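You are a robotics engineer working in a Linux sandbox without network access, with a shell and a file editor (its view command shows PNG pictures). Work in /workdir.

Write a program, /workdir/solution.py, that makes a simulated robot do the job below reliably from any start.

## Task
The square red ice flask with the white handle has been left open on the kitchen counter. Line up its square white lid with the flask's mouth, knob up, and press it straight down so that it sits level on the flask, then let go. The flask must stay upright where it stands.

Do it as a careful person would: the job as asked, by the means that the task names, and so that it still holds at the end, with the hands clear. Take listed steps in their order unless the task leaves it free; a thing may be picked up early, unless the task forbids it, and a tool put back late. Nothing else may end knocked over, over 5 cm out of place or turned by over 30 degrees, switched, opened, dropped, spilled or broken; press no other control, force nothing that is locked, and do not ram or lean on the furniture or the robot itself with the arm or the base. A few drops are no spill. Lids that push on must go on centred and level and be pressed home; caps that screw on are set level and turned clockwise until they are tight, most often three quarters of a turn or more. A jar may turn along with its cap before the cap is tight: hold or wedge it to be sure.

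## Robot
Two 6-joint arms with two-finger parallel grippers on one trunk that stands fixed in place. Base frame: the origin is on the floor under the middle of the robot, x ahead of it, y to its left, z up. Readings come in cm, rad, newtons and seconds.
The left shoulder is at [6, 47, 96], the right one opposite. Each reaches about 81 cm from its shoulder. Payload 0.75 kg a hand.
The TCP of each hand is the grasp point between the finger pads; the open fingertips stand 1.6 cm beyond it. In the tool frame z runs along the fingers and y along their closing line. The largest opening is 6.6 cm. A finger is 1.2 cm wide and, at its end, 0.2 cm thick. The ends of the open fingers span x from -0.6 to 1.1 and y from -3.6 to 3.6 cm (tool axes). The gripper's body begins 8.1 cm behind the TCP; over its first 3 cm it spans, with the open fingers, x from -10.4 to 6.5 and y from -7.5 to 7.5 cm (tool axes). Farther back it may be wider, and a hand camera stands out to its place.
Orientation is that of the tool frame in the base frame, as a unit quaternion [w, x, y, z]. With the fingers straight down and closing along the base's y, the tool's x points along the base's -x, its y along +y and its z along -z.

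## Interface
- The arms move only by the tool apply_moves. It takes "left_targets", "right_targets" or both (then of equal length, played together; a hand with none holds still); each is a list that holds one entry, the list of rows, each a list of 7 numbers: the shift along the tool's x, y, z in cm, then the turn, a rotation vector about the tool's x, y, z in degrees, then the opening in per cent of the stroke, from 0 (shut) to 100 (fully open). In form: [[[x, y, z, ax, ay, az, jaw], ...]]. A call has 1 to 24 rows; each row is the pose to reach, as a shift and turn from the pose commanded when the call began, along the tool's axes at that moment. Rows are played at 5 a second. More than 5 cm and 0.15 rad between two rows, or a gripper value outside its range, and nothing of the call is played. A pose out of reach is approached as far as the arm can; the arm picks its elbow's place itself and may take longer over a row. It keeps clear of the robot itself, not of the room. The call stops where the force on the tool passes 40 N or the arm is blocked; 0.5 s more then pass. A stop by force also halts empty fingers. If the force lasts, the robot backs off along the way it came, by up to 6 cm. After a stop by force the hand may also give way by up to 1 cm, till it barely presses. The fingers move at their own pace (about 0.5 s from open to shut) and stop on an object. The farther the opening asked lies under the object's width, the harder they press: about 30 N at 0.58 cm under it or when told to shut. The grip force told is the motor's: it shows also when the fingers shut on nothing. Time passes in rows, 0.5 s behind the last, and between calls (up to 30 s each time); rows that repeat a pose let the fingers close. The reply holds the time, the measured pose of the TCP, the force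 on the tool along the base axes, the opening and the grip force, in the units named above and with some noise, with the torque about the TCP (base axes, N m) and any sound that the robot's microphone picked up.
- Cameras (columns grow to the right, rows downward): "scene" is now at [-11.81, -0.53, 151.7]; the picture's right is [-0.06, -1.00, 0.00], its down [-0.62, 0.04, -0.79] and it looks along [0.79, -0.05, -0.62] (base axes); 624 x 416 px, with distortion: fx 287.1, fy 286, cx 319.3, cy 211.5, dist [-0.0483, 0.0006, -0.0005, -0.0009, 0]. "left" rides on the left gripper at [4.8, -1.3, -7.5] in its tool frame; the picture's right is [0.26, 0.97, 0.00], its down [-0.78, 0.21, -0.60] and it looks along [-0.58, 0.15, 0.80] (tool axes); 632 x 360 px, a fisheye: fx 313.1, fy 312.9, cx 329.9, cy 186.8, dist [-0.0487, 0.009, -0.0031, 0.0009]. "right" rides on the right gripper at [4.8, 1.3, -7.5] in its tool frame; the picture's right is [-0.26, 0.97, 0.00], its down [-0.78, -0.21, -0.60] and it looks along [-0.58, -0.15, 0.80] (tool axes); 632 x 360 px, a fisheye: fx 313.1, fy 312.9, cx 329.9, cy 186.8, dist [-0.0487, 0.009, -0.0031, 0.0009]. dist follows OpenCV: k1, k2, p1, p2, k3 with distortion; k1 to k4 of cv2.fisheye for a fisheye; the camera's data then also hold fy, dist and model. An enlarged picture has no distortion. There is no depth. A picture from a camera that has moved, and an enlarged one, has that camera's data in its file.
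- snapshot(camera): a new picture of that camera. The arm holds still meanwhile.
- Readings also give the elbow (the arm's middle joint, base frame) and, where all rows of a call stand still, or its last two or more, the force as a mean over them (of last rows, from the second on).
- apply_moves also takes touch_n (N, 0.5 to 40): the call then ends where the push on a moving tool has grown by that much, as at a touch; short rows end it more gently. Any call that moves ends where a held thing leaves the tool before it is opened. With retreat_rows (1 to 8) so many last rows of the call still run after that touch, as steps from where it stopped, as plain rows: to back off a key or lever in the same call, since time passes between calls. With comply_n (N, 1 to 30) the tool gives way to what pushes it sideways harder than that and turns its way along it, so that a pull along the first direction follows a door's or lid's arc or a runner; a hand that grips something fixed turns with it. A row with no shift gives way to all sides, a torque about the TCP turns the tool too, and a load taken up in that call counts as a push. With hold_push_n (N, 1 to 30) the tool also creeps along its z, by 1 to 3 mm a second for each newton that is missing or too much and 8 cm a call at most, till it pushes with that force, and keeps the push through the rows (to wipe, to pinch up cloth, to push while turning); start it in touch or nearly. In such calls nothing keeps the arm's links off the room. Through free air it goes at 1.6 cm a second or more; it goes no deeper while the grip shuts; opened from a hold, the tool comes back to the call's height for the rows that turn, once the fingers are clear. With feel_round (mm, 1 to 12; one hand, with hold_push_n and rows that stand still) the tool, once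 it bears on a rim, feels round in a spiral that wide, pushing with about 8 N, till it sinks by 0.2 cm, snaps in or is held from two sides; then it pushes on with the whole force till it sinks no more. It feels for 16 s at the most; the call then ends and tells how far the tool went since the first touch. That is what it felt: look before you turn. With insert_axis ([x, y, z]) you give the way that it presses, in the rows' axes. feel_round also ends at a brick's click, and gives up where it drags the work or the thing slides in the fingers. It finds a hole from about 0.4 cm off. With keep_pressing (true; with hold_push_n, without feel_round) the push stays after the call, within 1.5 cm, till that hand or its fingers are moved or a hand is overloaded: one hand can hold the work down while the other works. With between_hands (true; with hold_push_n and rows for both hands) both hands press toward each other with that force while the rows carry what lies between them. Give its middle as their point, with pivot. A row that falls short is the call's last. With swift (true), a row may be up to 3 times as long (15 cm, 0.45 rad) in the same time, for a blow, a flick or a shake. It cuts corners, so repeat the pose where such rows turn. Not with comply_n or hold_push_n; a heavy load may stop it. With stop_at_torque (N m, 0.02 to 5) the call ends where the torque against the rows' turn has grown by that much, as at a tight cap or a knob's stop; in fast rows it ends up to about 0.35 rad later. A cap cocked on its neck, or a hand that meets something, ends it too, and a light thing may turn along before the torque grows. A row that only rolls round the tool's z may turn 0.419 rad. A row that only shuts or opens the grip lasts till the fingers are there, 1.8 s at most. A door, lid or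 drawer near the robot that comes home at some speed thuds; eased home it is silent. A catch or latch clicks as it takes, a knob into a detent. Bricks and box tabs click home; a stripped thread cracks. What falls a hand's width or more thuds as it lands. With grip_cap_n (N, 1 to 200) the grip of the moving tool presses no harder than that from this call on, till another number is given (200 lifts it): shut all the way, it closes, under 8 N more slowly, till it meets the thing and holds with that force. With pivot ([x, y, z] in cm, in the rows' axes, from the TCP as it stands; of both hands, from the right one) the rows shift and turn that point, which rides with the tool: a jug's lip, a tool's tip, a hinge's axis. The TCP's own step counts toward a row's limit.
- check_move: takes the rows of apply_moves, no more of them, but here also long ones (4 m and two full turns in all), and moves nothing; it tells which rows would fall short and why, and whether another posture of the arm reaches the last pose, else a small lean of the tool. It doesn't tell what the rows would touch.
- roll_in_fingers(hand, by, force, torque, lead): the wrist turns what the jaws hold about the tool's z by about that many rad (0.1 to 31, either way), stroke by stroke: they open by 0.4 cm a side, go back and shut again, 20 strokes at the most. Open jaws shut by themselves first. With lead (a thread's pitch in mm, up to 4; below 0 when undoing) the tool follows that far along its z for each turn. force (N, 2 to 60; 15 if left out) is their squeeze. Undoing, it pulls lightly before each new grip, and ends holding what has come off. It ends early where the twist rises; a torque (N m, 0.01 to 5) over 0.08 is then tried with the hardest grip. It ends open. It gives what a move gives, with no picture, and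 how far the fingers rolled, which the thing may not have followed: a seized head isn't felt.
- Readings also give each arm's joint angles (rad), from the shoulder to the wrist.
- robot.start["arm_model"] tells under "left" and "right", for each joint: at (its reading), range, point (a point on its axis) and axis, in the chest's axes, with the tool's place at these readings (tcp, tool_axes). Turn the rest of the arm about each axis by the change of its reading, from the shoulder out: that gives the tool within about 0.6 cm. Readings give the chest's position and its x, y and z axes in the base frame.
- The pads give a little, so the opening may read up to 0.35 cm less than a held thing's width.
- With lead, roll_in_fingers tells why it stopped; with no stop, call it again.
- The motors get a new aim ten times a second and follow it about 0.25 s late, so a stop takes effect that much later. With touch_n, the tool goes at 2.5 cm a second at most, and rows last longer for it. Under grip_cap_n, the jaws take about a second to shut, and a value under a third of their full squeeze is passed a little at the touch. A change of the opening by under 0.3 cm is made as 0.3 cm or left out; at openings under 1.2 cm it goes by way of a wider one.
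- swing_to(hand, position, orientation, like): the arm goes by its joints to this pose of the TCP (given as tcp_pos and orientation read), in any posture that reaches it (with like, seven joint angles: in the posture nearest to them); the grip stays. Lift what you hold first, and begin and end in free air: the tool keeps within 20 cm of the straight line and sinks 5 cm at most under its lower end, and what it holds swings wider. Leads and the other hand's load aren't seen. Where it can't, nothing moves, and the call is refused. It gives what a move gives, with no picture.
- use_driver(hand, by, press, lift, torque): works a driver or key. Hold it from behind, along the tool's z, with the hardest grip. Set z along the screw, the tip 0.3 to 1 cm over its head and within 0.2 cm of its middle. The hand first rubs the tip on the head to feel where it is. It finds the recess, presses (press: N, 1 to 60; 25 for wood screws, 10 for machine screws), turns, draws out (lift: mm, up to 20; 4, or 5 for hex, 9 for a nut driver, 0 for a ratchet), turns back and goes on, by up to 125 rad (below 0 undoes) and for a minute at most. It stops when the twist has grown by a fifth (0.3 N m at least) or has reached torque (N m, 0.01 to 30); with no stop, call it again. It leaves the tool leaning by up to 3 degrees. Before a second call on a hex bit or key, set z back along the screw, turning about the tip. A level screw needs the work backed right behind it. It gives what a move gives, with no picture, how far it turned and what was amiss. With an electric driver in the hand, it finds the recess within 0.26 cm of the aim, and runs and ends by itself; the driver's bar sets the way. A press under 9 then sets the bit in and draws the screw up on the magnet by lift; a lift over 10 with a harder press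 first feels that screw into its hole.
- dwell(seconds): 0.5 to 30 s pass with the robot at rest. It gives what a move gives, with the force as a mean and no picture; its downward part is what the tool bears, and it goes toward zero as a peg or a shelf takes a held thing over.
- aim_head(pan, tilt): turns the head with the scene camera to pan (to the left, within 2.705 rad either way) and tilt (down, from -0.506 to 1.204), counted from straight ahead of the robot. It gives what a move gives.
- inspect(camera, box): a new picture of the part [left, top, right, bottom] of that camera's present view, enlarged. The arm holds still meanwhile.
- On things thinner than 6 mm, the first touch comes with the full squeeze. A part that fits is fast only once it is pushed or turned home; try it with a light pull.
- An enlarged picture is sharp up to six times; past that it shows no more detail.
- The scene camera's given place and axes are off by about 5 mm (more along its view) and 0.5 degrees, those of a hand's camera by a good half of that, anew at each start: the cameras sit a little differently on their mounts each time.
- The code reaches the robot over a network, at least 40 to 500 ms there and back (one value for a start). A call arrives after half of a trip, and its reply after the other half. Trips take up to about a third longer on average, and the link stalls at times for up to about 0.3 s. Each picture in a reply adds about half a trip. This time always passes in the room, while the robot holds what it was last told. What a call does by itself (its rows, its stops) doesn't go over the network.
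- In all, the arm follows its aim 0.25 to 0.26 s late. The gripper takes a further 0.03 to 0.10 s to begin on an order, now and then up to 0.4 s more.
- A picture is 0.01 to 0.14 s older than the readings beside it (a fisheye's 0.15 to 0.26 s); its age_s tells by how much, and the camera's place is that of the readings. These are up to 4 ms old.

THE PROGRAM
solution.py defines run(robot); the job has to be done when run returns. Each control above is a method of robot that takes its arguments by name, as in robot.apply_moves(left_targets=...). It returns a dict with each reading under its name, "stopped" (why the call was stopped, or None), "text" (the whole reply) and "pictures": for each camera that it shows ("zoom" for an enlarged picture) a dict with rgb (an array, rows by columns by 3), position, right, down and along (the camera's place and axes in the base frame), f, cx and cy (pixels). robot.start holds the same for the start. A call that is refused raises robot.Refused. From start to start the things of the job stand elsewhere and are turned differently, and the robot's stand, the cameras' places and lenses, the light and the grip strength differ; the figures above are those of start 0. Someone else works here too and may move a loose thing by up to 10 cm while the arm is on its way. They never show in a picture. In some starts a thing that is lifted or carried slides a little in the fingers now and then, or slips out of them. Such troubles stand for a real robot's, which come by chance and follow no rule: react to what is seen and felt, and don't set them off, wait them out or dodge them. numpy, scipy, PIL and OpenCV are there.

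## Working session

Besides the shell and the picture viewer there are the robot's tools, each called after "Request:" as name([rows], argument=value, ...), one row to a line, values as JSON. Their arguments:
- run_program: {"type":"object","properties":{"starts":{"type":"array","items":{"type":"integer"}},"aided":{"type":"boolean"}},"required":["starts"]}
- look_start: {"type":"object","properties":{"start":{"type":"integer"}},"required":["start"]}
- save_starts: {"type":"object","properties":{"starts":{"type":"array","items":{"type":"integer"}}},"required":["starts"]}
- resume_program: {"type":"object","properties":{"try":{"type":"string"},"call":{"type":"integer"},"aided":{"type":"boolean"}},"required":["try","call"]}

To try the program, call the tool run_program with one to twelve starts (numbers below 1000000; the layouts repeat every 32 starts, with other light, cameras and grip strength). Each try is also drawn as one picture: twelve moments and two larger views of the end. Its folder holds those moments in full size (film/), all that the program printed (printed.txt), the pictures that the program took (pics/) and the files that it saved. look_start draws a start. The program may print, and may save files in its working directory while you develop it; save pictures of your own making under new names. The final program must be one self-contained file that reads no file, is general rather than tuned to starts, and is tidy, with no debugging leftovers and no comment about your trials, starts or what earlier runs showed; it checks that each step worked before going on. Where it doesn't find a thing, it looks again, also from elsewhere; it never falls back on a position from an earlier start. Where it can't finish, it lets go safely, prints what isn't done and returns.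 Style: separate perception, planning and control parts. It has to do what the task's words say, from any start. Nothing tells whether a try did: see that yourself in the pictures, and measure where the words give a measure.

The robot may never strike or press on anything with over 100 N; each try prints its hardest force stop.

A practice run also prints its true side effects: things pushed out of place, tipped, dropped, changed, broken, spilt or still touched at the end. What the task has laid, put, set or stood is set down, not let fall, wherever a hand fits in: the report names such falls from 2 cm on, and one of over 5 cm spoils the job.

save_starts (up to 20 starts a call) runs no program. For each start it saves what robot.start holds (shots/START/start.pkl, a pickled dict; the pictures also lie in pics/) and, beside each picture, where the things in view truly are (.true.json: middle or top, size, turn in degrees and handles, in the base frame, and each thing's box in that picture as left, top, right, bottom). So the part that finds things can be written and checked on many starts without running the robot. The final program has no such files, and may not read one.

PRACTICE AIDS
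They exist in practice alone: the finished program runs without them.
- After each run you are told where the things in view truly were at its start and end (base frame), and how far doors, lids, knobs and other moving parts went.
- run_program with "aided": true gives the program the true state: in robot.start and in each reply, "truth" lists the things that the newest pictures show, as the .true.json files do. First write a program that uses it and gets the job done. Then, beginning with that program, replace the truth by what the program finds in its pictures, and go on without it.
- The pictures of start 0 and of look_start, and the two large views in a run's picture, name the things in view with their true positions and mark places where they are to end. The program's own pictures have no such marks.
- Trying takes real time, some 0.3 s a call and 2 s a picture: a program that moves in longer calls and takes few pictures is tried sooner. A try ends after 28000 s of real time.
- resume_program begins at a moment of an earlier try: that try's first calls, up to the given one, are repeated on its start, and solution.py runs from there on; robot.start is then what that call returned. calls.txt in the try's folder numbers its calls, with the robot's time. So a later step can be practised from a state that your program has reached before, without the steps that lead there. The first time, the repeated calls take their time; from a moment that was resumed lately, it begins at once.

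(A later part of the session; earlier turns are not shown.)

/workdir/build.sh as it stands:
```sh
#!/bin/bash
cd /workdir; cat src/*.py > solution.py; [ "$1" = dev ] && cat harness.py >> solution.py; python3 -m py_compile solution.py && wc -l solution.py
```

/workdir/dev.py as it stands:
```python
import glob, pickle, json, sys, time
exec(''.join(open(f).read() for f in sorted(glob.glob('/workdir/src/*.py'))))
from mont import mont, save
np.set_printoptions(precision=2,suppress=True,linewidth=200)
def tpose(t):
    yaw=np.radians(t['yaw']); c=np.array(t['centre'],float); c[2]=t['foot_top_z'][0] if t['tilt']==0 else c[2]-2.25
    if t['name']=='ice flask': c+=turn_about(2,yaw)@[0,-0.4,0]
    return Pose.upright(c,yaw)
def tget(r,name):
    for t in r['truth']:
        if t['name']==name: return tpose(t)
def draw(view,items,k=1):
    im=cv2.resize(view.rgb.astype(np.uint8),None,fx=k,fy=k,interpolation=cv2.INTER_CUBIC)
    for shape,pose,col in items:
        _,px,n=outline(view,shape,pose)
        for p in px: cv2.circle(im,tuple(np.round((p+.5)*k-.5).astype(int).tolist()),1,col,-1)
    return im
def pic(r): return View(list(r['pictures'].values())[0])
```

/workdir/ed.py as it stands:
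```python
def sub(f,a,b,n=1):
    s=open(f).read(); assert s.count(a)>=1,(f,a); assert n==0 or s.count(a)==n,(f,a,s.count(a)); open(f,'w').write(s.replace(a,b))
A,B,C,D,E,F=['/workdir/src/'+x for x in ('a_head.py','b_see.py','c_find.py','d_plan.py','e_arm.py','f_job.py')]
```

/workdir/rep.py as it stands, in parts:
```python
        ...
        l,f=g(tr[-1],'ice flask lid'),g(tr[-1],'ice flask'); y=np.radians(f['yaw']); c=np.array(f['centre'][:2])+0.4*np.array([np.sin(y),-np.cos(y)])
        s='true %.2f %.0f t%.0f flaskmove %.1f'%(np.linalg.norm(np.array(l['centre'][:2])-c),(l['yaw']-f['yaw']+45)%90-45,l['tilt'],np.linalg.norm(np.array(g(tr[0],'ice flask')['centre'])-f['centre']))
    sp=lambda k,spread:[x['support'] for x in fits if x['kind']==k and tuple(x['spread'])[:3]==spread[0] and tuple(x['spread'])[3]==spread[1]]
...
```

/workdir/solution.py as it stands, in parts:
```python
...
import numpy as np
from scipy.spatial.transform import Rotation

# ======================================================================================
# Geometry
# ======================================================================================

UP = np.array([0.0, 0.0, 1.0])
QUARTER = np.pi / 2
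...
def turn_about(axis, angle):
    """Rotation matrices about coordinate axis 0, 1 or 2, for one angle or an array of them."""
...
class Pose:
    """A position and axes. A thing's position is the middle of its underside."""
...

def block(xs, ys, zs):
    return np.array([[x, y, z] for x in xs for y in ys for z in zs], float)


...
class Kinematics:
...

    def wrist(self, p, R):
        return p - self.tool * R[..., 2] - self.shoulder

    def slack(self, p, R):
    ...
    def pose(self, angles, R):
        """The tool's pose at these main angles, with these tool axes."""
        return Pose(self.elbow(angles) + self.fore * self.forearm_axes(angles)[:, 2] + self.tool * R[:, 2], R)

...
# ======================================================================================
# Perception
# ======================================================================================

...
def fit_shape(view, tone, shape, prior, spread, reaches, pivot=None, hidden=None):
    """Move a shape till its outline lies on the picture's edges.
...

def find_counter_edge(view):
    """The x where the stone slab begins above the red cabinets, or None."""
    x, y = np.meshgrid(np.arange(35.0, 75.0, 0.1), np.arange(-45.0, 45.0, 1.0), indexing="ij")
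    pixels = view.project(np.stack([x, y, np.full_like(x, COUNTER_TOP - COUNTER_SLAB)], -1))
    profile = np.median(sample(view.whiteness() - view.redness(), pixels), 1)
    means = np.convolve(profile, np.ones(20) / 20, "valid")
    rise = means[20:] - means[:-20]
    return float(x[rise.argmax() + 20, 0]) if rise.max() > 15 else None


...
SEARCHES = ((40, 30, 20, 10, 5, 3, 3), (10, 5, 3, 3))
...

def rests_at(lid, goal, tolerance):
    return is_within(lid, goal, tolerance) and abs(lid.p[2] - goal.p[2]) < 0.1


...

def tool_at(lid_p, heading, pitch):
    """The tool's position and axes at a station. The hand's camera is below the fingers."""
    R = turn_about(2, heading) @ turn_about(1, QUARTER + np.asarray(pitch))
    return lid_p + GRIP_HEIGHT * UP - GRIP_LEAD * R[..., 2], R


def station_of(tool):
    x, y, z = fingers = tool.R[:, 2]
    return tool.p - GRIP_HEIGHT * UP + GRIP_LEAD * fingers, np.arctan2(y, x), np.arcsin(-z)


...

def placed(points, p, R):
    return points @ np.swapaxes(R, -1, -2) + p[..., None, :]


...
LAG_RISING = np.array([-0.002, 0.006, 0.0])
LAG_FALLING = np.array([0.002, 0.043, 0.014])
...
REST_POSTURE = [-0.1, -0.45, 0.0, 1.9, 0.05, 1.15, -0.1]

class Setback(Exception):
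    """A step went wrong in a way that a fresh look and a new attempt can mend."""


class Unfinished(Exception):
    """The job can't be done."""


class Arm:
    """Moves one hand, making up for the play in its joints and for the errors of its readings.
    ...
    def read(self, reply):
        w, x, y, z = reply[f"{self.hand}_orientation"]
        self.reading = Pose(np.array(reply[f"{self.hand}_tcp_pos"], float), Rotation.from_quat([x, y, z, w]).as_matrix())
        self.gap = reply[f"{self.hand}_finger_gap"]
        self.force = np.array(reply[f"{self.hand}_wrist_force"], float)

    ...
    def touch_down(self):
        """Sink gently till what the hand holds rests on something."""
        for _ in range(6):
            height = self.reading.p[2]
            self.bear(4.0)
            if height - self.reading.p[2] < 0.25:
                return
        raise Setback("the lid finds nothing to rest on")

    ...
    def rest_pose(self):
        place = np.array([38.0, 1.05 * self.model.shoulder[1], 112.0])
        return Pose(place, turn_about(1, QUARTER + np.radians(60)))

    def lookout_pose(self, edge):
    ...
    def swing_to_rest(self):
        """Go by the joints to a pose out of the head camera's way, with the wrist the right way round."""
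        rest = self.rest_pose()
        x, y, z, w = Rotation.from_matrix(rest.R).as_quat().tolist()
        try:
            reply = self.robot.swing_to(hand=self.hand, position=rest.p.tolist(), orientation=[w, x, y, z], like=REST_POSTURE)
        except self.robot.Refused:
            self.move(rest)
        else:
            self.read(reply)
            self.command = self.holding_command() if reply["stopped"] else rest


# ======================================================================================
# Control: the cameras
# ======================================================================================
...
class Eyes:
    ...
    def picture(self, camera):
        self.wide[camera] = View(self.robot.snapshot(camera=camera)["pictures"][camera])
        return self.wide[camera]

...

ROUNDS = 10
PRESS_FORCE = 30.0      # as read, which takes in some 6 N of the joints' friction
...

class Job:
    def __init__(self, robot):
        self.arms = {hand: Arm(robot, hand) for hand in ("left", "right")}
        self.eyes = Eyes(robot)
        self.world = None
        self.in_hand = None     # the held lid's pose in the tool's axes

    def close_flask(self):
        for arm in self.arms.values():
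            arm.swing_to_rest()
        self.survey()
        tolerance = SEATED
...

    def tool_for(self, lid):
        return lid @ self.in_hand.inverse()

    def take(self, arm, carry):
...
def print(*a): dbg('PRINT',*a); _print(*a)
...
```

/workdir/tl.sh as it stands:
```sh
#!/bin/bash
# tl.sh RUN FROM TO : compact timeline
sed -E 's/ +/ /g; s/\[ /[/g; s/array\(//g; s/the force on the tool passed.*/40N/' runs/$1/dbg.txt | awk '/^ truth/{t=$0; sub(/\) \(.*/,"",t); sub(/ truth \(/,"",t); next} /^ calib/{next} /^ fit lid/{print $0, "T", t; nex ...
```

```bash
cd /workdir && ./tl.sh 017_start30 1 600 | sed -n '/#98 /,$p' | grep -v -E '^ move #1(0[6-9]|1[0-1]|4[6-9]|5)' | cut -c1-150 | head -60
```

```text
 move #98 t183 r p[53.93 -39.71 89. ] wr 31.4 F[3.0, 0.7, 5.9] gap 2.67 miss [0.02 0.21 0.01] [0.2 0.3 0.2]
 bear 4.0 #99 t185 r p[53.63 -39.93 88.48] wr 31.2 F[-2.4, -2.7, 4.8] gap 2.67 True push 4.9
 bear 4.0 #100 t187 r p[53.49 -40.02 88.07] wr 31.2 F[1.2, -1.0, 5.1] gap 2.67 True push 5.1
 bear 4.0 #101 t189 r p[53.29 -40.07 87.66] wr 31.1 F[1.6, 0.6, 5.6] gap 2.67 True push 5.6
 bear 4.0 #102 t191 r p[53.29 -40.08 87.63] wr 31.1 F[-0.3, 1.2, 6.9] gap 2.67 True push 6.9
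 bear -4.0 #103 t193 r p[53.29 -40.08 87.66] wr 31.1 F[0.2, 0.3, -1.1] gap 2.67 True push -1.1
 grip 52.0 #104 t195 r p[53.29 -40.09 87.66] wr 31.0 F[0.7, 0.2, -0.3] gap 3.47
 move #105 t197 r p[53.23 -40.18 89.45] wr 31.1 F[-0.7, -0.8, -11.2] gap 3.47 miss [-0.06 -0.09 -0.01] [0. -0. -0.3]
 grip 100.0 #106 t199 r p[53.24 -40.17 89.45] wr 31.1 F[-0.7, 0.7, -1.4] gap 6.57
 fit lid pic 112 sup 0.98 vis 53 [53.5 -39.98 84.4 ] yaw -18.5 tilt 0.2 d [1.3 0.02 -0.6 ] T [53. , -39.7, 85. ]), 72.0, 0
 fit flask pic 113 sup 0.93 vis 76 [58.42 -11.6 84.44] yaw 11.2 tilt 0.1 d [2.33 0.13 -0. ]
SURVEY edge 50.2 flask [58.42 -11.6 84.44] yaw 11.2 tilt 0.1 lid [53.5 -39.98 84.4 ] yaw -18.5 tilt 0.2 misfit [28.79 29.68 0.25]
PLAN right head -22 pitch 40 turn 30 goal [58.44 -11.62 99.44] yaw 11.2 tilt 0.0 closes True cost 0.3
 move #115 t214 r p[40.93 -34.78 107.25] wr 36.9 F[-7.3, -9.9, -6.9] gap 6.57 miss [-0.29 0.34 0.13] [0.9 0.1 0.6]
 move #116 t217 r p[46.91 -37.62 94.35] wr 32.4 F[-0.1, 2.1, 6.7] gap 6.57 miss [0.11 -0.29 -0.16] [-0.4 0.1 0.3]
 fit lid pic 116 sup 1.00 vis 34 [52.34 -37.96 84.9 ] yaw -15.8 tilt 1.0 d [0.37 0.31 -0.17] T [53. , -39.7, 85. ]), 72.0, 0
 move #118 t220 r p[51.47 -39.23 90.53] wr 34.1 F[-12.0, -3.7, 2.9] gap 6.57 miss [0.04 -0.07 -0.16] [-0.3 0.4 -0.8]
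 fit lid pic 118 sup 0.99 vis 37 [52.11 -38.23 84.71] yaw -15.8 tilt 1.2 d [-0.17 0.05 -0.21] T [53. , -39.7, 85. ]), 72.0, 0
 move #120 t223 r p[53.67 -39.76 89.19] wr 35.1 F[-8.9, -2.0, 4.1] gap 6.57 miss [0.38 0.14 0.3 ] [0. -0.7 0.2]
 bear 4.0 #121 t225 r p[53.55 -39.81 88.75] wr 35.1 F[0.0, 0.9, 4.1] gap 6.57 True push 4.0
 bear 4.0 #122 t227 r p[53.43 -39.87 88.61] wr 35.0 F[-6.3, -1.1, 6.3] gap 6.57 True push 7.4
 bear -2.0 #123 t229 r p[53.44 -39.87 88.64] wr 35.0 F[-3.4, -1.8, 2.4] gap 6.57 True push 3.1
 grip 0.0 #124 t231 r p[53.45 -39.91 88.65] wr 35.1 F[-2.8, 0.9, 2.7] gap 2.67
 move #125 t233 r p[53.43 -39.85 91.66] wr 35.5 F[2.2, 1.1, -8.6] gap 2.67 miss [0.14 0.05 0.17] [0.4 -0.6 -0.2]
 fit lid pic 125 sup 1.00 vis 26 [53.57 -39.68 87.34] yaw -19.1 tilt 0.8 d [0.01 0.25 -0.11] T [53.1, -39.4, 87.9]), 71.0, 1
 fit flask pic 126 sup 0.94 vis 76 [58.42 -11.59 84.44] yaw 11.1 tilt 0.1 d [0. 0. -0.]
 move #128 t238 r p[55.01 -30.24 106.57] wr 45.2 F[-12.5, -8.2, -6.4] gap 2.67 miss [0.06 0.04 0.03] [-0.2 -0.3 -0.1]
 move #129 t241 r p[58.07 -11.68 106.14] wr 54.6 F[-16.1, -16.2, -8.4] gap 2.67 miss [-0.14 -0.02 -0.4 ] [-0.2 0.3 -0. ]
 fit lid pic 129 sup 0.82 vis 34 [58.14 -11.32 101.31] yaw 11.8 tilt 2.1 d [-0.03 0.41 -0.62] T [57.6, -11. , 101.9]), 102.0, 2
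 move #131 t244 r p[58.21 -11.57 104.01] wr 53.8 F[20.4, 18.8, 2.5] gap 2.67 miss [-0.12 -0.02 -0.95] [-0.8 1.5 0.5]
 move #132 t245 r p[58.31 -11.65 104.98] wr 53.7 F[12.0, 9.5, -2.2] gap 2.67 miss [-0.02 -0.1 0.02] [-0.2 -0.3 0. ]
 fit lid pic 132 sup 0.84 vis 34 [58.37 -11.85 100.79] yaw 11.2 tilt 0.6 d [-0.07 -0.12 0.03] T [57.8 , -11.5 , 101.35]), 101.0, 0
 move #134 t248 r p[58.29 -11.52 104.8 ] wr 53.9 F[-14.9, -16.1, -6.6] gap 2.67 miss [-0.04 0.03 -0.16] [-0.2 -0.2 -0.1]
 fit lid pic 134 sup 0.83 vis 32 [58.52 -11.54 100.55] yaw 11.2 tilt 0.4 d [0.1 0.06 -0.04] T [57.9 , -11.2 , 101.15]), 102.0, 0
 fit flask pic 135 sup 0.93 vis 48 [58.42 -11.6 84.45] yaw 11.2 tilt 0.1 d [-0. -0. 0.]
 move #137 t251 r p[58.23 -11.54 103.68] wr 53.4 F[16.9, 17.2, 4.2] gap 2.67 miss [-0.1 0.01 -0.18] [-0.4 0.7 -0.2]
 bear 4.0 #138 t253 r p[58.16 -11.53 103.6 ] wr 53.3 F[1.7, 1.7, 10.9] gap 2.64 True push 9.8
 fit lid pic 138 sup 0.83 vis 32 [57.89 -11.53 99.93] yaw 11.6 tilt 2.2 d [-0.34 0.08 0.55] T [57.6, -11.3, 100. ]), 102.0, 0
 bear 12.0 #140 t257 r p[58.31 -11.61 103.6 ] wr 53.2 F[3.4, 4.7, 20.9] gap 2.67 True push 18.4
 bear 20.0 #141 t259 r p[58.34 -11.61 103.55] wr 53.2 F[4.6, 7.1, 31.4] gap 2.67 True push 27.8
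 bear 22.2 #142 t261 r p[58.35 -11.61 103.54] wr 53.2 F[-2.8, -1.8, 28.5] gap 2.67 True push 29.9
 bear -4.0 #143 t263 r p[58.37 -11.66 103.71] wr 53.2 F[-7.8, -9.2, -2.5] gap 2.67 True push 2.7
 grip 52.0 #144 t265 r p[58.38 -11.67 103.71] wr 53.2 F[-6.4, -5.7, -1.6] gap 3.47
 move #145 t266 r p[58.47 -11.62 105.65] wr 54.0 F[-1.7, -2.1, -7.7] gap 3.47 miss [0.09 0.05 0.14] [0.1 -0.2 -0.1]
 grip 100.0 #146 t268 r p[58.49 -11.64 105.81] wr 54.1 F[7.1, 6.8, -1.9] gap 6.57
 fit lid pic 152 sup 0.80 vis 53 [58.33 -11.67 99.44] yaw 11.4 tilt 0.1 d [1.63 0.33 -0.56] T [57.7, -11.4, 100. ]), 102.0, 0
 fit flask pic 153 sup 0.92 vis 45 [58.42 -11.6 84.45] yaw 101.2 tilt 0.1 d [2.36 0.11 0. ]
SURVEY edge 50.2 flask [58.42 -11.6 84.45] yaw 101.2 tilt 0.1 lid [58.32 -11.67 99.45] yaw 11.4 tilt 0.1 misfit [0.15 0.15 0.15]
PRINT The lid is pressed onto the flask.
END t 279.0 calls 154
```

```bash
cd /workdir && grep -h -B3 -A1 'raised' runs/015_start14/dbg.txt | cut -c1-190 | head -20; grep -h '!! call' runs/01[2-7]*/dbg.txt | grep -v 'force on the tool' | cut -c1-110 | sed -E 's/call [0-9]+//' | sort | uniq -c; for d in runs/01[2-7]*; do grep -B6 'held thing left' $d/dbg.txt | grep -E 'move|grip' | tail -1 | cut -c1-60 | sed "s|^|${d#runs/} |"; grep -A3 'held thing left' $d/dbg.txt | grep bear | cut -c1-60; done
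```

```text
  bear -2.0 #86 t146 r p[ 56.64  -6.51 104.38] wr 53.7 F[-6.6, -6.1, -0.9] gap 6.59 True
  grip 0.0 #87 t148 r p[ 56.69  -6.55 104.4 ] wr 53.7 F[2.6, 2.4, 6.2] gap 2.63
  !! call 88 apply_moves stopped in row 5 (right hand): the held thing left the tool; the commanded pose is now the measured one []
  raised in move Setback('the lid has slipped out of the fingers')
  bear -4.0 #89 t152 r p[ 56.61  -6.18 107.02] wr 54.9 F[1.9, 2.6, 3.6] gap 0.00 True
      1   !!  apply_moves stopped in row 1 (left hand): the held thing left the tool; the commanded pose is now
      1   !!  apply_moves stopped in row 4 (left hand): the held thing left the tool; the commanded pose is now
      2   !!  apply_moves stopped in row 5 (left hand): the held thing left the tool; the commanded pose is now
      2   !!  apply_moves stopped in row 5 (right hand): the held thing left the tool; the commanded pose is no
      1   !!  apply_moves stopped in row 7 (left hand): the held thing left the tool; the commanded pose is now
      1   !!  apply_moves stopped in row 8 (right hand): the held thing left the tool; the commanded pose is n
012_start3   !! call 19 apply_moves stopped in row 7 (left hand): the h
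  bear -4.0 #20 t32 l p[63.18 17.74 99.83] wr 51.3 F[3.8, -3
013_start14   !! call 19 apply_moves stopped in row 4 (left hand): the h
  bear -4.0 #20 t37 l p[60.06 16.65 92.32] wr 47.6 F[4.0, -1
015_start14   !! call 88 apply_moves stopped in row 5 (right hand): the 
  bear -4.0 #89 t152 r p[ 56.61  -6.18 107.02] wr 54.9 F[1.9
016_start23   !! call 54 apply_moves stopped in row 5 (right hand): the 
  bear -4.0 #55 t79 r p[56.65  2.57 97.75] wr 56.5 F[-2.6, -
016_start27   !! call 23 apply_moves stopped in row 1 (left hand): the h
  bear -4.0 #24 t38 l p[51.52  9.22 88.55] wr 47.3 F[-1.4, 1
017_start10   !! call 141 apply_moves stopped in row 8 (right hand): the
  bear -4.0 #29 t48 l p[61.17 11.34 91.99] wr 53.9 F[-3.1, 2
  bear -4.0 #66 t110 l p[56.04  6.03 91.77] wr 51.4 F[6.7, -
  bear -4.0 #142 t244 r p[ 55.42   3.55 102.33] wr 56.2 F[1.
```

```bash
cd /workdir && python3 - <<'EOF'
from ed import *
sub(F,'ROUNDS = 10','ROUNDS = 14')
sub(E,'''        for _ in range(6):
            height''','''        for _ in range(10):
            height''')
EOF
./build.sh; awk 'length>120{print FILENAME":"FNR": "length": "$0}' src/*.py; python3 -m pyflakes solution.py 2>&1 | head; python3 - <<'EOF'
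import ast,re
s=open('/workdir/solution.py').read(); t=ast.parse(s)
names=[n.name for n in ast.walk(t) if isinstance(n,(ast.FunctionDef,ast.ClassDef))]+[x.id for n in t.body if isinstance(n,ast.Assign) for x in ast.walk(n.targets[0]) if isinstance(x,ast.Name)]
print([n for n in names if len(re.findall(r'\b'+n+r'\b',s))<2])
for f in ast.walk(t):
    if isinstance(f,ast.FunctionDef):
        used={x.id for x in ast.walk(f) if isinstance(x,ast.Name) and isinstance(x.ctx,ast.Load)}
        un=[a.arg for a in f.args.args if a.arg not in used and a.arg!='self']+[x.id for x in ast.walk(f) if isinstance(x,ast.Name) and isinstance(x.ctx,ast.Store) and x.id not in used and x.id!='_']
        if un: print(f.name,un)
print([f.name for f in ast.walk(t) if isinstance(f,(ast.FunctionDef,ast.ClassDef)) and not ast.get_docstring(f) and not f.name.startswith('__')])
EOF
```

```text
1208 solution.py
src/c_find.py:71: 122:     fits = [fit_shape(view, tone, shape, prior, spread, search, pivot, hidden) for prior in priors for search in SEARCHES]
src/e_arm.py:43: 121:         self.reading = Pose(np.array(reply[f"{self.hand}_tcp_pos"], float), Rotation.from_quat([x, y, z, w]).as_matrix())
src/e_arm.py:103: 121:             new_lag = np.where(rising, np.minimum(lag, LAG_RISING), np.where(falling, np.maximum(lag, LAG_FALLING), lag))
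src/e_arm.py:171: 133:         return Pose(np.array([edge - 2.0, 30.0 * side, 113.0]), turn_about(2, -0.8 * side) @ turn_about(1, QUARTER + np.radians(72)))
src/e_arm.py:178: 126:             reply = self.robot.swing_to(hand=self.hand, position=rest.p.tolist(), orientation=[w, x, y, z], like=REST_POSTURE)
src/f_job.py:26: 123:         """An enlarged picture of what lies within `half` of the centre. The camera hasn't moved since its last picture."""
python3.13: No module named pyflakes
['run', '__matmul__']
['to_matrix', 'to_rotvec', 'block', 'square', 'best_fit', 'fit_flask', 'is_within', 'rests_at', 'station_of', 'placed', 'heading_to', 'in_range', 'Job', 'run', 'upright', 'place', 'inverse', 'shifted', 'turned', 'toward', 'distance', 'angle', 'yaw', 'tilt', 'wrist', 'main_angles', 'elbow', 'project', 'contains', 'whiteness', 'redness', 'posed', 'mean_over', 'prism', 'read', 'tool', 'shape', 'grip', 'holds_something', 'rest_pose', 'picture', 'close_flask', 'tool_for', 'misses']
```

```bash
cd /workdir && cp -r src src_bak1 && python3 - <<'EOF'
from ed import *
# exceptions go to the top, Eyes to the perception part
exc='''class Setback(Exception):
    """A step went wrong in a way that a fresh look and a new attempt can mend."""


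class Unfinished(Exception):
    """The job can't be done."""


'''
sub(E,exc,'')
sub(A,'''import Rotation

# =''','''import Rotation


'''+exc+'# =')
s=open(F).read(); k=s.index('# ======================================================================================\n# Control: the job')
open(C,'a').write(s[:k].replace('Control: the cameras','Perception: working the cameras')); open(F,'w').write(s[k:])
sub(A,'# Perception\n','# Perception: fitting outlines\n',0) if '# Perception\n' in open(A).read() else sub(B,'# Perception\n','# Perception: fitting outlines\n')
sub(C,'def find_counter_edge(view):','''# ======================================================================================
# Perception: finding the things in a picture
# ======================================================================================

def find_counter_edge(view):''')
sub(C,'''    fits = [fit_shape(view, tone, shape, prior, spread, search, pivot, hidden) for prior in priors for search in SEARCHES]
''','''    """The best supported of the fits that start from each of the priors."""
    fits = [fit_shape(view, tone, shape, prior, spread, search, pivot, hidden)
            for prior in priors for search in SEARCHES]
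''')
sub(C,'''def rests_at(lid, goal, tolerance):
''','''def rests_at(lid, goal, tolerance):
    """Whether the lid is at its goal, and at the goal's very height."""
''')
sub(C,'''        """An enlarged picture of what lies within `half` of the centre. The camera hasn't moved since its last picture."""''','''        """An enlarged picture of what lies within `half` of the centre, aimed by the camera's last picture."""''')
sub(E,'''        self.reading = Pose(np.array(reply[f"{self.hand}_tcp_pos"], float), Rotation.from_quat([x, y, z, w]).as_matrix())
''','''        axes = Rotation.from_quat([x, y, z, w]).as_matrix()
        self.reading = Pose(np.array(reply[f"{self.hand}_tcp_pos"], float), axes)
''')
sub(E,'''            new_lag = np.where(rising, np.minimum(lag, LAG_RISING), np.where(falling, np.maximum(lag, LAG_FALLING), lag))
''','''            new_lag = np.select([rising, falling], [np.minimum(lag, LAG_RISING), np.maximum(lag, LAG_FALLING)], lag)
''')
sub(E,'''        return Pose(np.array([edge - 2.0, 30.0 * side, 113.0]), turn_about(2, -0.8 * side) @ turn_about(1, QUARTER + np.radians(72)))
''','''        return Pose(np.array([edge - 2.0, 30.0 * side, 113.0]), tool_axes(-0.8 * side, np.radians(72)))
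''')
sub(E,'''        place = np.array([38.0, 1.05 * self.model.shoulder[1], 112.0])
        return Pose(place, turn_about(1, QUARTER + np.radians(60)))
''','''        """A pose in front of the shoulder, short of the counter and out of the head camera's way."""
        return Pose(np.array([38.0, 1.05 * self.model.shoulder[1], 112.0]), tool_axes(0.0, np.radians(60)))
''')
sub(E,'"""Go by the joints to a pose out of the head camera\'s way, with the wrist the right way round."""','"""Go to rest by the joints, which brings the wrist the right way round."""')
sub(E,'''position=rest.p.tolist(), orientation=[w, x, y, z], like=REST_POSTURE)''','''position=rest.p.tolist(), orientation=[w, x, y, z],
                                        like=REST_POSTURE)''')
sub(D,'''def tool_at(lid_p, heading, pitch):
    """The tool's position and axes at a station. The hand's camera is below the fingers."""
    R = turn_about(2, heading) @ turn_about(1, QUARTER + np.asarray(pitch))
''','''def tool_axes(heading, pitch):
    """Axes with the fingers pointing `pitch` below the horizontal and the hand's camera under them."""
    return turn_about(2, heading) @ turn_about(1, QUARTER + np.asarray(pitch))


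def tool_at(lid_p, heading, pitch):
    """The tool's position and axes at a station."""
    R = tool_axes(heading, pitch)
''')
sub(D,'''def station_of(tool):
''','''def station_of(tool):
    """The station at which the tool has this pose."""
''')
sub(D,'''def placed(points, p, R):
''','''def placed(points, p, R):
    """Points given in some axes, in the base frame, for an array of poses of those axes."""
''')
sub(A,'''def block(xs, ys, zs):
''','''def block(xs, ys, zs):
    """The corners of a box."""
''')
sub(A,'''    def wrist(self, p, R):
''','''    def wrist(self, p, R):
        """The wrist's place, counted from the shoulder."""
''')
sub(F,'''class Job:
''','''class Job:
    """Looks, plans one carry, does it, and looks again, till the lid is pressed on and seen to sit right."""

''')
sub(F,'''    def tool_for(self, lid):
''','''    def tool_for(self, lid):
        """The tool's pose that puts the held lid at this pose."""
''')
EOF
./build.sh; awk 'length>120{print FILENAME":"FNR": "length": "$0}' src/*.py; grep -n -B3 -A3 '^# =====' solution.py | grep -v '=====' | head -70; ./build.sh dev
```

```text
1230 solution.py
22-    """The job can't be done."""
23-
24-
26-# Geometry
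28-
29-UP = np.array([0.0, 0.0, 1.0])
30-QUARTER = np.pi / 2
--
228-        return [tool.place(part) for part in HAND_SHAPE] + [Pose(*self.forearm(tool.p, tool.R)).place(FOREARM_SHAPE)]
229-
230-
232-# Perception: fitting outlines
234-
235-OUTLINE_STEP = 0.25
236-
--
406-    return Fit(posed(x), support, OUTLINE_STEP * len(points))
407-
408-
410-# Perception: finding the things in a picture
412-
413-def find_counter_edge(view):
414-    """The x where the stone slab begins above the red cabinets, or None."""
--
525-    return is_within(lid, goal, tolerance) and abs(lid.p[2] - goal.p[2]) < 0.1
526-
527-
529-# Perception: working the cameras
531-
532-HEAD_AIMS = [(0.0, 0.7), (0.4, 0.8), (-0.4, 0.8)]       # pan and tilt
533-
--
599-        return lid.at_height(height, self.wide["scene"].position) if abs(lid.p[2] - height) < 0.6 else lid
600-
601-
603-# Planning
605-# A way is a list of stations. A station is a lid's place with the heading and pitch of the
606-# hand that would hold its knob there. Each entry may be an array, with one entry an option.
607-
--
844-    return Carry(hand, heading[k], pitch[k], turn[k], Pose.upright(places[spot[k]], lid.yaw + turn[k]), False, cost[k])
845-
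846-
848-# Control: one arm
850-
851-OPEN, AJAR, SHUT = 100.0, 52.0, 0.0     # per cent; ajar, the fingers just clear the knob
852-FAST, SLOW = 2.0, 0.6                   # cm a row
--
1023-            self.command = self.holding_command() if reply["stopped"] else rest
1024-
1025-
1027-# Control: the job
1029-
1030-ROUNDS = 14
1031-PRESS_FORCE = 30.0      # as read, which takes in some 6 N of the joints' friction
1296 solution.py
```

Request:
run_program(starts=[1008,1031,1002,1033,1035,1036,1009,1014,1004,1023,1000,1027], aided=true)

```text
start 1008: the program ran to its end; ended at 302 s after 162 calls; force stops 0; side effects: none; picture: runs/018_start1008/film.png
truly, at the start (base frame, cm): ice flask lid middle [61.0, 9.3, 87.2], turned 83.0 degrees; ice flask middle [58.8, -17.3, 92.5], turned -114.0 degrees
truly, at the end (base frame, cm): ice flask lid middle [61.0, 9.3, 87.2], turned 83.0 degrees; ice flask middle [58.8, -17.3, 92.5], turned -114.0 degrees; peanut bowl middle [67.0, -67.0, 87.6], turned 0.0 degrees
truly, parts that move: rice dispenser lever slides from 0 (shut) to 30 (open) mm: -0 at the start, -0 to -0 on the way, -0 at the end; chopstick drawer slides from 0 (shut) to 360 (open) mm: 0 at the start, 0 to 0 on the way, 0 at the end; unlock button slides from 0 (shut) to 3 (open) mm: -0 at the start, -0 to -0 on the way, -0 at the end; spoon drawer slides from 0 (shut) to 360 (open) mm: 0 at the start, 0 to 0 on the way, 0 at the end; dispense button slides from 0 (shut) to 3 (open) mm: -0 at the start, -0 to -0 on the way, -0 at the end; reboil button slides from 0 (shut) to 3 (open) mm: -0 at the start, -0 to -0 on the way, -0 at the end
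Starting afresh: the lid isn't where it was.
Starting afresh: the lid isn't where it was.
Starting afresh: the lid isn't where it was.
Starting afresh: the lid isn't where it was.
Starting afresh: the lid isn't where it was.
Starting afresh: the lid isn't where it was.
Starting afresh: the lid isn't where it was.
Starting afresh: the lid isn't where it was.
Starting afresh: the lid isn't where it was.
Starting afresh: the lid isn't where it was.
Starting afresh: the lid isn't where it was.
Starting afresh: the lid isn't where it was.
Starting afresh: the lid isn't where it was.
Starting afresh: the lid isn't where it was.
The flask is not closed: the lid doesn't sit squarely on the flask.

start 1031: the program ran to its end; ended at 128 s after 91 calls; force stops 0; side effects: none; picture: runs/018_start1031/film.png
truly, at the start (base frame, cm): ice flask lid middle [63.3, 24.5, 87.2], turned 78.0 degrees; ice flask middle [60.3, -19.6, 92.5], turned -53.0 degrees
truly, at the end (base frame, cm): ice flask lid middle [59.8, -19.9, 102.3], turned 36.0 degrees; ice flask middle [60.3, -19.6, 92.5], turned -53.0 degrees; peanut bowl middle [67.0, -67.0, 87.6], turned 0.0 degrees
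truly, parts that move: rice dispenser lever slides from 0 (shut) to 30 (open) mm: -0 at the start, -0 to -0 on the way, -0 at the end; chopstick drawer slides from 0 (shut) to 360 (open) mm: 0 at the start, 0 to 0 on the way, 0 at the end; cook button slides from 0 (shut) to 3 (open) mm: -0 at the start, -0 to -0 on the way, -0 at the end; spoon drawer slides from 0 (shut) to 360 (open) mm: 0 at the start, 0 to 0 on the way, 0 at the end; unlock button slides from 0 (shut) to 3 (open) mm: -0 at the start, -0 to -0 on the way, -0 at the end; dispense button slides from 0 (shut) to 3 (open) mm: -0 at the start, -0 to -0 on the way, -0 at the end; reboil button slides from 0 (shut) to 3 (open) mm: -0 at the start, -0 to -0 on the way, -0 at the end; blender dial turns from 0 (shut) to 120 (open) degrees: 0 at the start, 0 to 0 on the way, 0 at the end
The lid is pressed onto the flask.

start 1002: the program ran to its end; ended at 193 s after 133 calls; force stops 0; side effects: none; picture: runs/018_start1002/film.png
truly, at the start (base frame, cm): ice flask lid middle [61.0, 11.1, 87.2], turned -60.0 degrees; ice flask middle [60.5, -13.6, 92.5], turned 64.0 degrees
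truly, at the end (base frame, cm): ice flask lid middle [60.9, -13.9, 102.3], turned -26.0 degrees; ice flask middle [60.5, -13.6, 92.5], turned 64.0 degrees; peanut bowl middle [67.0, -67.0, 87.6], turned 0.0 degrees
truly, parts that move: rice dispenser lever slides from 0 (shut) to 30 (open) mm: -0 at the start, -0 to -0 on the way, -0 at the end; chopstick drawer slides from 0 (shut) to 360 (open) mm: 0 at the start, 0 to 0 on the way, 0 at the end; unlock button slides from 0 (shut) to 3 (open) mm: -0 at the start, -0 to -0 on the way, -0 at the end; spoon drawer slides from 0 (shut) to 360 (open) mm: 0 at the start, 0 to 0 on the way, 0 at the end; dispense button slides from 0 (shut) to 3 (open) mm: -0 at the start, -0 to -0 on the way, -0 at the end; reboil button slides from 0 (shut) to 3 (open) mm: -0 at the start, -0 to -0 on the way, -0 at the end; blender dial turns from 0 (shut) to 120 (open) degrees: 0 at the start, 0 to 0 on the way, 0 at the end
Starting afresh: the lid isn't where it was.
The lid is pressed onto the flask.

start 1033: the program ran to its end; ended at 120 s after 85 calls; force stops 0; side effects: none; picture: runs/018_start1033/film.png
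truly, at the start (base frame, cm): ice flask lid middle [66.4, 18.7, 87.2], turned -25.0 degrees; ice flask middle [63.2, -11.0, 92.5], turned 53.0 degrees
truly, at the end (base frame, cm): ice flask lid middle [63.6, -11.2, 102.3], turned -37.0 degrees; ice flask middle [63.2, -11.0, 92.5], turned 53.0 degrees; peanut bowl middle [72.0, -62.0, 87.6], turned 0.0 degrees
truly, parts that move: rice dispenser lever slides from 0 (shut) to 30 (open) mm: -0 at the start, -0 to -0 on the way, -0 at the end; chopstick drawer slides from 0 (shut) to 360 (open) mm: 0 at the start, 0 to 0 on the way, 0 at the end; spoon drawer slides from 0 (shut) to 360 (open) mm: 0 at the start, 0 to 0 on the way, 0 at the end; unlock button slides from 0 (shut) to 3 (open) mm: -0 at the start, -0 to -0 on the way, -0 at the end; dispense button slides from 0 (shut) to 3 (open) mm: -0 at the start, -0 to -0 on the way, -0 at the end; reboil button slides from 0 (shut) to 3 (open) mm: -0 at the start, -0 to -0 on the way, -0 at the end; blender dial turns from 0 (shut) to 120 (open) degrees: 0 at the start, 0 to 0 on the way, 0 at the end
The lid is pressed onto the flask.

start 1035: the program ran to its end; ended at 71 s after 48 calls; force stops 0; side effects: none; picture: runs/018_start1035/film.png
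truly, at the start (base frame, cm): ice flask lid middle [61.7, 18.3, 87.2], turned -12.0 degrees; ice flask middle [60.9, -2.2, 92.5], turned 173.0 degrees
truly, at the end (base frame, cm): ice flask lid middle [60.8, -1.9, 102.3], turned -7.0 degrees; ice flask middle [60.9, -2.2, 92.5], turned 173.0 degrees; peanut bowl middle [67.0, -62.0, 87.6], turned 0.0 degrees
truly, parts that move: rice dispenser lever slides from 0 (shut) to 30 (open) mm: -0 at the start, -0 to -0 on the way, -0 at the end; chopstick drawer slides from 0 (shut) to 360 (open) mm: 0 at the start, 0 to 0 on the way, 0 at the end; spoon drawer slides from 0 (shut) to 360 (open) mm: 0 at the start, 0 to 0 on the way, 0 at the end; unlock button slides from 0 (shut) to 3 (open) mm: -0 at the start, -0 to -0 on the way, -0 at the end; dispense button slides from 0 (shut) to 3 (open) mm: -0 at the start, -0 to -0 on the way, -0 at the end; reboil button slides from 0 (shut) to 3 (open) mm: -0 at the start, -0 to -0 on the way, -0 at the end; blender dial turns from 0 (shut) to 120 (open) degrees: 0 at the start, 0 to 0 on the way, 0 at the end
The lid is pressed onto the flask.

start 1036: the program ran to its end; ended at 235 s after 168 calls; force stops 0; side effects: none; picture: runs/018_start1036/film.png
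truly, at the start (base frame, cm): ice flask lid middle [62.6, 15.6, 87.2], turned -167.0 degrees; ice flask middle [66.4, -6.4, 92.5], turned -100.0 degrees
truly, at the end (base frame, cm): ice flask lid middle [65.9, -6.3, 102.3], turned 170.0 degrees; ice flask middle [66.4, -6.3, 92.5], turned -100.0 degrees; peanut bowl middle [67.0, -57.0, 87.6], turned 0.0 degrees
truly, parts that move: rice dispenser lever slides from 0 (shut) to 30 (open) mm: -0 at the start, -0 to -0 on the way, -0 at the end; unlock button slides from 0 (shut) to 3 (open) mm: -0 at the start, -0 to -0 on the way, -0 at the end; dispense button slides from 0 (shut) to 3 (open) mm: -0 at the start, -0 to -0 on the way, -0 at the end; reboil button slides from 0 (shut) to 3 (open) mm: -0 at the start, -0 to -0 on the way, -0 at the end; chopstick drawer slides from 0 (shut) to 360 (open) mm: 0 at the start, 0 to 0 on the way, 0 at the end; spoon drawer slides from 0 (shut) to 360 (open) mm: 0 at the start, 0 to 0 on the way, 0 at the end; cook button slides from 0 (shut) to 3 (open) mm: -0 at the start, -0 to -0 on the way, -0 at the end; blender dial turns from 0 (shut) to 120 (open) degrees: 0 at the start, 0 to 0 on the way, 0 at the end
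Starting afresh: the lid isn't where it was.
Starting afresh: the lid has slipped out of the fingers.
The lid is pressed onto the flask.

start 1009: the program ran to its end; ended at 146 s after 80 calls; force stops 0; side effects: none; picture: runs/018_start1009/film.png
truly, at the start (base frame, cm): ice flask lid middle [64.2, 18.2, 87.2], turned 173.0 degrees; ice flask middle [62.4, -1.9, 92.5], turned -107.0 degrees
truly, at the end (base frame, cm): ice flask lid middle [62.3, -1.7, 102.3], turned 163.0 degrees; ice flask middle [62.4, -1.9, 92.5], turned -107.0 degrees; peanut bowl middle [67.0, -67.0, 87.6], turned 0.0 degrees
truly, parts that move: rice dispenser lever slides from 0 (shut) to 30 (open) mm: -0 at the start, -0 to -0 on the way, -0 at the end; chopstick drawer slides from 0 (shut) to 360 (open) mm: 0 at the start, 0 to 0 on the way, 0 at the end; spoon drawer slides from 0 (shut) to 360 (open) mm: 0 at the start, 0 to 0 on the way, 0 at the end; unlock button slides from 0 (shut) to 3 (open) mm: -0 at the start, -0 to -0 on the way, -0 at the end; dispense button slides from 0 (shut) to 3 (open) mm: -0 at the start, -0 to -0 on the way, -0 at the end; cook button slides from 0 (shut) to 3 (open) mm: -0 at the start, -0 to -0 on the way, -0 at the end; reboil button slides from 0 (shut) to 3 (open) mm: -0 at the start, -0 to -0 on the way, -0 at the end; blender dial turns from 0 (shut) to 120 (open) degrees: 0 at the start, 0 to 0 on the way, 0 at the end
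The lid is pressed onto the flask.

start 1014: the program ran to its end; ended at 212 s after 128 calls; force stops 0; side effects: none; picture: runs/018_start1014/film.png
truly, at the start (base frame, cm): ice flask lid middle [62.8, 16.9, 87.2], turned 91.0 degrees; ice flask middle [70.3, -14.3, 92.5], turned -105.0 degrees
truly, at the end (base frame, cm): ice flask lid middle [70.0, -14.1, 102.3], turned 74.0 degrees; ice flask middle [70.3, -14.3, 92.5], turned -105.0 degrees
truly, parts that move: rice dispenser lever slides from 0 (shut) to 30 (open) mm: -0 at the start, -0 to -0 on the way, -0 at the end; chopstick drawer slides from 0 (shut) to 360 (open) mm: 0 at the start, 0 to 0 on the way, 0 at the end; spoon drawer slides from 0 (shut) to 360 (open) mm: 0 at the start, 0 to 0 on the way, 0 at the end; unlock button slides from 0 (shut) to 3 (open) mm: -0 at the start, -0 to -0 on the way, -0 at the end; dispense button slides from 0 (shut) to 3 (open) mm: -0 at the start, -0 to -0 on the way, -0 at the end; reboil button slides from 0 (shut) to 3 (open) mm: -0 at the start, -0 to -0 on the way, -0 at the end; blender dial turns from 0 (shut) to 120 (open) degrees: 0 at the start, 0 to 0 on the way, 0 at the end
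Starting afresh: the lid isn't where it was.
The lid is pressed onto the flask.

start 1004: the program ran to its end; ended at 185 s after 103 calls; force stops 0; side effects: none; picture: runs/018_start1004/film.png
truly, at the start (base frame, cm): ice flask lid middle [62.6, 15.6, 87.2], turned -167.0 degrees; ice flask middle [66.4, -6.4, 92.5], turned -100.0 degrees
truly, at the end (base frame, cm): ice flask lid middle [66.0, -6.2, 102.3], turned 170.0 degrees; ice flask middle [66.4, -6.3, 92.5], turned -100.0 degrees; peanut bowl middle [67.0, -57.0, 87.6], turned 0.0 degrees
truly, parts that move: rice dispenser lever slides from 0 (shut) to 30 (open) mm: -0 at the start, -0 to -0 on the way, -0 at the end; unlock button slides from 0 (shut) to 3 (open) mm: -0 at the start, -0 to -0 on the way, -0 at the end; chopstick drawer slides from 0 (shut) to 360 (open) mm: 0 at the start, 0 to 0 on the way, 0 at the end; dispense button slides from 0 (shut) to 3 (open) mm: -0 at the start, -0 to -0 on the way, -0 at the end; spoon drawer slides from 0 (shut) to 360 (open) mm: 0 at the start, 0 to 0 on the way, 0 at the end; reboil button slides from 0 (shut) to 3 (open) mm: -0 at the start, -0 to -0 on the way, -0 at the end; blender dial turns from 0 (shut) to 120 (open) degrees: 0 at the start, 0 to 0 on the way, 0 at the end; blender paddle turns from 0 (shut) to 360 (open) degrees: 0 at the start, 0 to 0 on the way, 0 at the end
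Starting afresh: the lid has slipped out of the fingers.
The lid is pressed onto the flask.

start 1023: the program ran to its end; ended at 141 s after 108 calls; force stops 0; side effects: none; picture: runs/018_start1023/film.png
truly, at the start (base frame, cm): ice flask lid middle [60.8, 19.9, 87.2], turned 173.0 degrees; ice flask middle [63.5, -6.0, 92.5], turned -110.0 degrees
truly, at the end (base frame, cm): ice flask lid middle [63.2, -5.9, 102.3], turned 160.0 degrees; ice flask middle [63.5, -6.0, 92.5], turned -110.0 degrees; peanut bowl middle [67.0, -57.0, 87.6], turned 0.0 degrees
truly, parts that move: rice dispenser lever slides from 0 (shut) to 30 (open) mm: -0 at the start, -0 to -0 on the way, -0 at the end; chopstick drawer slides from 0 (shut) to 360 (open) mm: 0 at the start, 0 to 0 on the way, 0 at the end; spoon drawer slides from 0 (shut) to 360 (open) mm: 0 at the start, 0 to 0 on the way, 0 at the end; unlock button slides from 0 (shut) to 3 (open) mm: -0 at the start, -0 to -0 on the way, -0 at the end; dispense button slides from 0 (shut) to 3 (open) mm: -0 at the start, -0 to -0 on the way, -0 at the end; reboil button slides from 0 (shut) to 3 (open) mm: -0 at the start, -0 to -0 on the way, -0 at the end; blender dial turns from 0 (shut) to 120 (open) degrees: 0 at the start, 0 to 0 on the way, 0 at the end; blender paddle turns from 0 (shut) to 360 (open) degrees: 0 at the start, 0 to 0 on the way, 0 at the end
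The lid is pressed onto the flask.

start 1000: the program ran to its end; ended at 188 s after 124 calls; force stops 0; side effects: none; picture: runs/018_start1000/film.png
truly, at the start (base frame, cm): ice flask lid middle [61.1, 13.5, 87.2], turned -85.0 degrees; ice flask middle [62.4, -9.3, 92.5], turned -85.0 degrees
truly, at the end (base frame, cm): ice flask lid middle [62.0, -9.1, 102.3], turned -86.0 degrees; ice flask middle [62.4, -9.4, 92.5], turned -85.0 degrees
truly, parts that move: rice dispenser lever slides from 0 (shut) to 30 (open) mm: -0 at the start, -0 to -0 on the way, -0 at the end; chopstick drawer slides from 0 (shut) to 360 (open) mm: 0 at the start, 0 to 0 on the way, 0 at the end; spoon drawer slides from 0 (shut) to 360 (open) mm: 0 at the start, 0 to 0 on the way, 0 at the end; unlock button slides from 0 (shut) to 3 (open) mm: -0 at the start, -0 to -0 on the way, -0 at the end; blender dial turns from 0 (shut) to 120 (open) degrees: 0 at the start, 0 to 0 on the way, 0 at the end
The lid is pressed onto the flask.

start 1027: the program ran to its end; ended at 338 s after 213 calls; force stops 0; side effects: none; picture: runs/018_start1027/film.png
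truly, at the start (base frame, cm): ice flask lid middle [64.1, 17.4, 87.2], turned 99.0 degrees; ice flask middle [61.2, -2.5, 92.5], turned 61.0 degrees
truly, at the end (base frame, cm): ice flask lid middle [62.0, -2.7, 102.3], turned 61.0 degrees; ice flask middle [61.3, -2.5, 92.5], turned 61.0 degrees; peanut bowl middle [67.0, -57.0, 87.6], turned 0.0 degrees
truly, parts that move: rice dispenser lever slides from 0 (shut) to 30 (open) mm: -0 at the start, -0 to -0 on the way, -0 at the end; unlock button slides from 0 (shut) to 3 (open) mm: -0 at the start, -0 to -0 on the way, -0 at the end; dispense button slides from 0 (shut) to 3 (open) mm: -0 at the start, -0 to -0 on the way, -0 at the end; reboil button slides from 0 (shut) to 3 (open) mm: -0 at the start, -0 to -0 on the way, -0 at the end; spoon drawer slides from 0 (shut) to 360 (open) mm: 0 at the start, 0 to 0 on the way, 0 at the end; chopstick drawer slides from 0 (shut) to 360 (open) mm: 0 at the start, 0 to 0 on the way, 0 at the end; blender dial turns from 0 (shut) to 120 (open) degrees: 0 at the start, 0 to 0 on the way, 0 at the end; blender paddle turns from 0 (shut) to 360 (open) degrees: 0 at the start, 0 to 0 on the way, 0 at the end
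Starting afresh: the lid has slipped out of the fingers.
Starting afresh: the lid has slipped out of the fingers.
The lid is pressed onto the flask.
```

```bash
cd /workdir; python3 rep.py 018 | cut -c1-250 | sed 's/flaskmove//; s/press.*stops/stops/' | cut -c1-190; ./tl.sh 018_start1008 1 24 | grep -v -E '^ move|raised' | cut -c1-160; python3 vf.py 2 018_start1008:11 018_start1008:6
```

```text
018_start1000 true 0.33 -1 t0  0.1 seen [' [0.27 0.25 0.45]'] | sup hand 0.83 held 0.82 lying 0.90 flask 0.95 | ['left -58 40c', 'right 25 19C', 'right 32 35C'] stops 0 [] t 186.5 calls 124
018_start1002 true 0.13 0 t0  0.0 seen [' [0.12 0.05 0.19]'] | sup hand 0.40 held 0.79 lying 0.79 flask 0.75 | ['left -59 45c', 'right 25 31C', 'left -26 40c', 'right 25 31C'] stops 0 [" the
018_start1004 true 0.03 0 t0  0.1 seen [' [0.14 0.08 0.45]'] | sup hand 0.93 held 0.85 lying 0.96 flask 0.99 | ['left -50 40c', 'left -50 40c', 'right 40 25C'] stops 1 [' the lid has slipped
018_start1008 true 26.56 17 t0  0.0 seen [' [26.69 17.6   0.42]'] | sup hand 0.67 held - lying 0.96 flask 0.97 | ['left -56 40c', 'left -56 40c', 'left -56 40c', 'left -56 40c', 'left -56 40
018_start1009 true 0.29 0 t0  0.0 seen [' [0.29 0.43 0.7 ]'] | sup hand 0.82 held 0.90 lying 0.99 flask 0.95 | ['left -13 28R', 'right 31 25C'] stops 0 [] t 144.1 calls 80
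018_start1014 true 0.13 -1 t0  0.0 seen [' [0.2  0.28 0.64]'] | sup hand 0.92 held 0.84 lying 0.94 flask 0.98 | ['left -45 40c', 'right 34 28C', 'left -24 28c', 'right 34 28C'] stops 0 [" th
018_start1023 true 0.08 0 t0  0.0 seen [' [0.12 0.08 0.35]'] | sup hand 0.92 held 0.65 lying 0.25 flask 0.86 | ['left -36 45c', 'right 40 25C'] stops 0 [] t 139.0 calls 108
018_start1027 true 0.35 0 t0  0.1 seen [' [0.46 0.63 0.38]'] | sup hand 0.74 held 0.89 lying 0.89 flask 0.96 | ['left -5 28R', 'left -6 28R', 'left -10 28R', 'right 51 25C', 'right 48 25C', 
018_start1031 true 0.19 -1 t0  0.0 seen [' [0.11 0.07 0.17]'] | sup hand 0.97 held 0.75 lying 0.79 flask 0.96 | ['left 5 40c', 'right 29 35C'] stops 0 [] t 126.2 calls 91
018_start1033 true 0.09 0 t0  0.0 seen [' [0.14 0.14 0.46]'] | sup hand 0.94 held 0.92 lying 0.87 flask 0.97 | ['left -35 40c', 'right 32 22C'] stops 0 [] t 118.1 calls 85
018_start1035 true 0.18 0 t0  0.0 seen [' [0.11 0.24 0.24]'] | sup hand 0.86 held 0.83 lying 0.92 flask 0.93 | ['left -50 25C'] stops 0 [] t 69.2 calls 48
018_start1036 true 0.13 0 t0  0.1 seen [' [0.08 0.28 0.2 ]'] | sup hand 0.34 held 0.89 lying 0.95 flask 0.99 | ['left -51 40c', 'left -51 40c', 'right 39 25C', 'right 38 25C', 'right 40 25C'
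 fit lid pic 6 sup 0.97 vis 53 [61.07 10.08 85.69] yaw -6.3 tilt 0.4 d [-0.43 -0.42 0.69] T [61. , 9.3, 85. ]), 83.0, 0
 fit flask pic 7 sup 0.98 vis 76 [58.52 -16.38 85.58] yaw 66.1 tilt 0.4 d [1.27 -0.8 0.58]
SURVEY edge 50.5 flask [58.52 -16.38 85.58] yaw 66.1 tilt 0.4 lid [61.07 10.08 85.69] yaw -6.3 tilt 0.4 misfit [26.68 17.62 0.42]
PLAN left head -56 pitch 40 turn -2 goal [56. 5. 85.58] yaw -8.0 tilt 0.0 closes False cost 0.0
 fit lid pic 10 sup 0.98 vis 30 [59.39 8.47 82.72] yaw -13.6 tilt 8.4 d [-1.68 -1.62 -2.97] T [61. , 9.3, 85. ]), 83.0, 0
PRINT Starting afresh: the lid isn't where it was.
 fit lid pic 17 sup 0.96 vis 53 [61.07 10.08 85.69] yaw -6.3 tilt 0.4 d [-0.43 -0.42 0.69] T [61. , 9.3, 85. ]), 83.0, 0
 fit flask pic 18 sup 0.97 vis 76 [58.51 -16.38 85.58] yaw 66.1 tilt 0.4 d [1.26 -0.8 0. ]
SURVEY edge 50.5 flask [58.51 -16.38 85.58] yaw 66.1 tilt 0.4 lid [61.07 10.08 85.69] yaw -6.3 tilt 0.4 misfit [26.68 17.6 0.42]
PLAN left head -56 pitch 40 turn -2 goal [56. 5. 85.58] yaw -7.9 tilt 0.0 closes False cost 0.0
 fit lid pic 21 sup 0.98 vis 30 [59.85 8.19 82.54] yaw -15.0 tilt 7.2 d [-1.23 -1.9 -3.15] T [61. , 9.3, 85. ]), 83.0, 0
PRINT Starting afresh: the lid isn't where it was.Traceback (most recent call last):
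  File "/workdir/vf.py", line 18, in <module>
    save('view/a.png',mont([drawfit(a.split(':')[0],int(a.split(':')[1])) for a in sys.argv[2:]],int(sys.argv[1])))
                            ~~~~~~~^^^^^^^^^^^^^^^^^^^^^^^^^^^^^^^^^^^^^^
  File "/workdir/vf.py", line 6, in drawfit
    log,fits=load(run); v=pic(log[k][2]); im=v.rgb.astype(np.uint8).copy(); txt=f'{run}:{k}'
                          ~~~^^^^^^^^^^^
  File "/workdir/dev.py", line 18, in pic
    def pic(r): return View(list(r['pictures'].values())[0])
                            ~~~~~~~~~~~~~~~~~~~~~~~~~~~~^^^
IndexError: list index out of range
```

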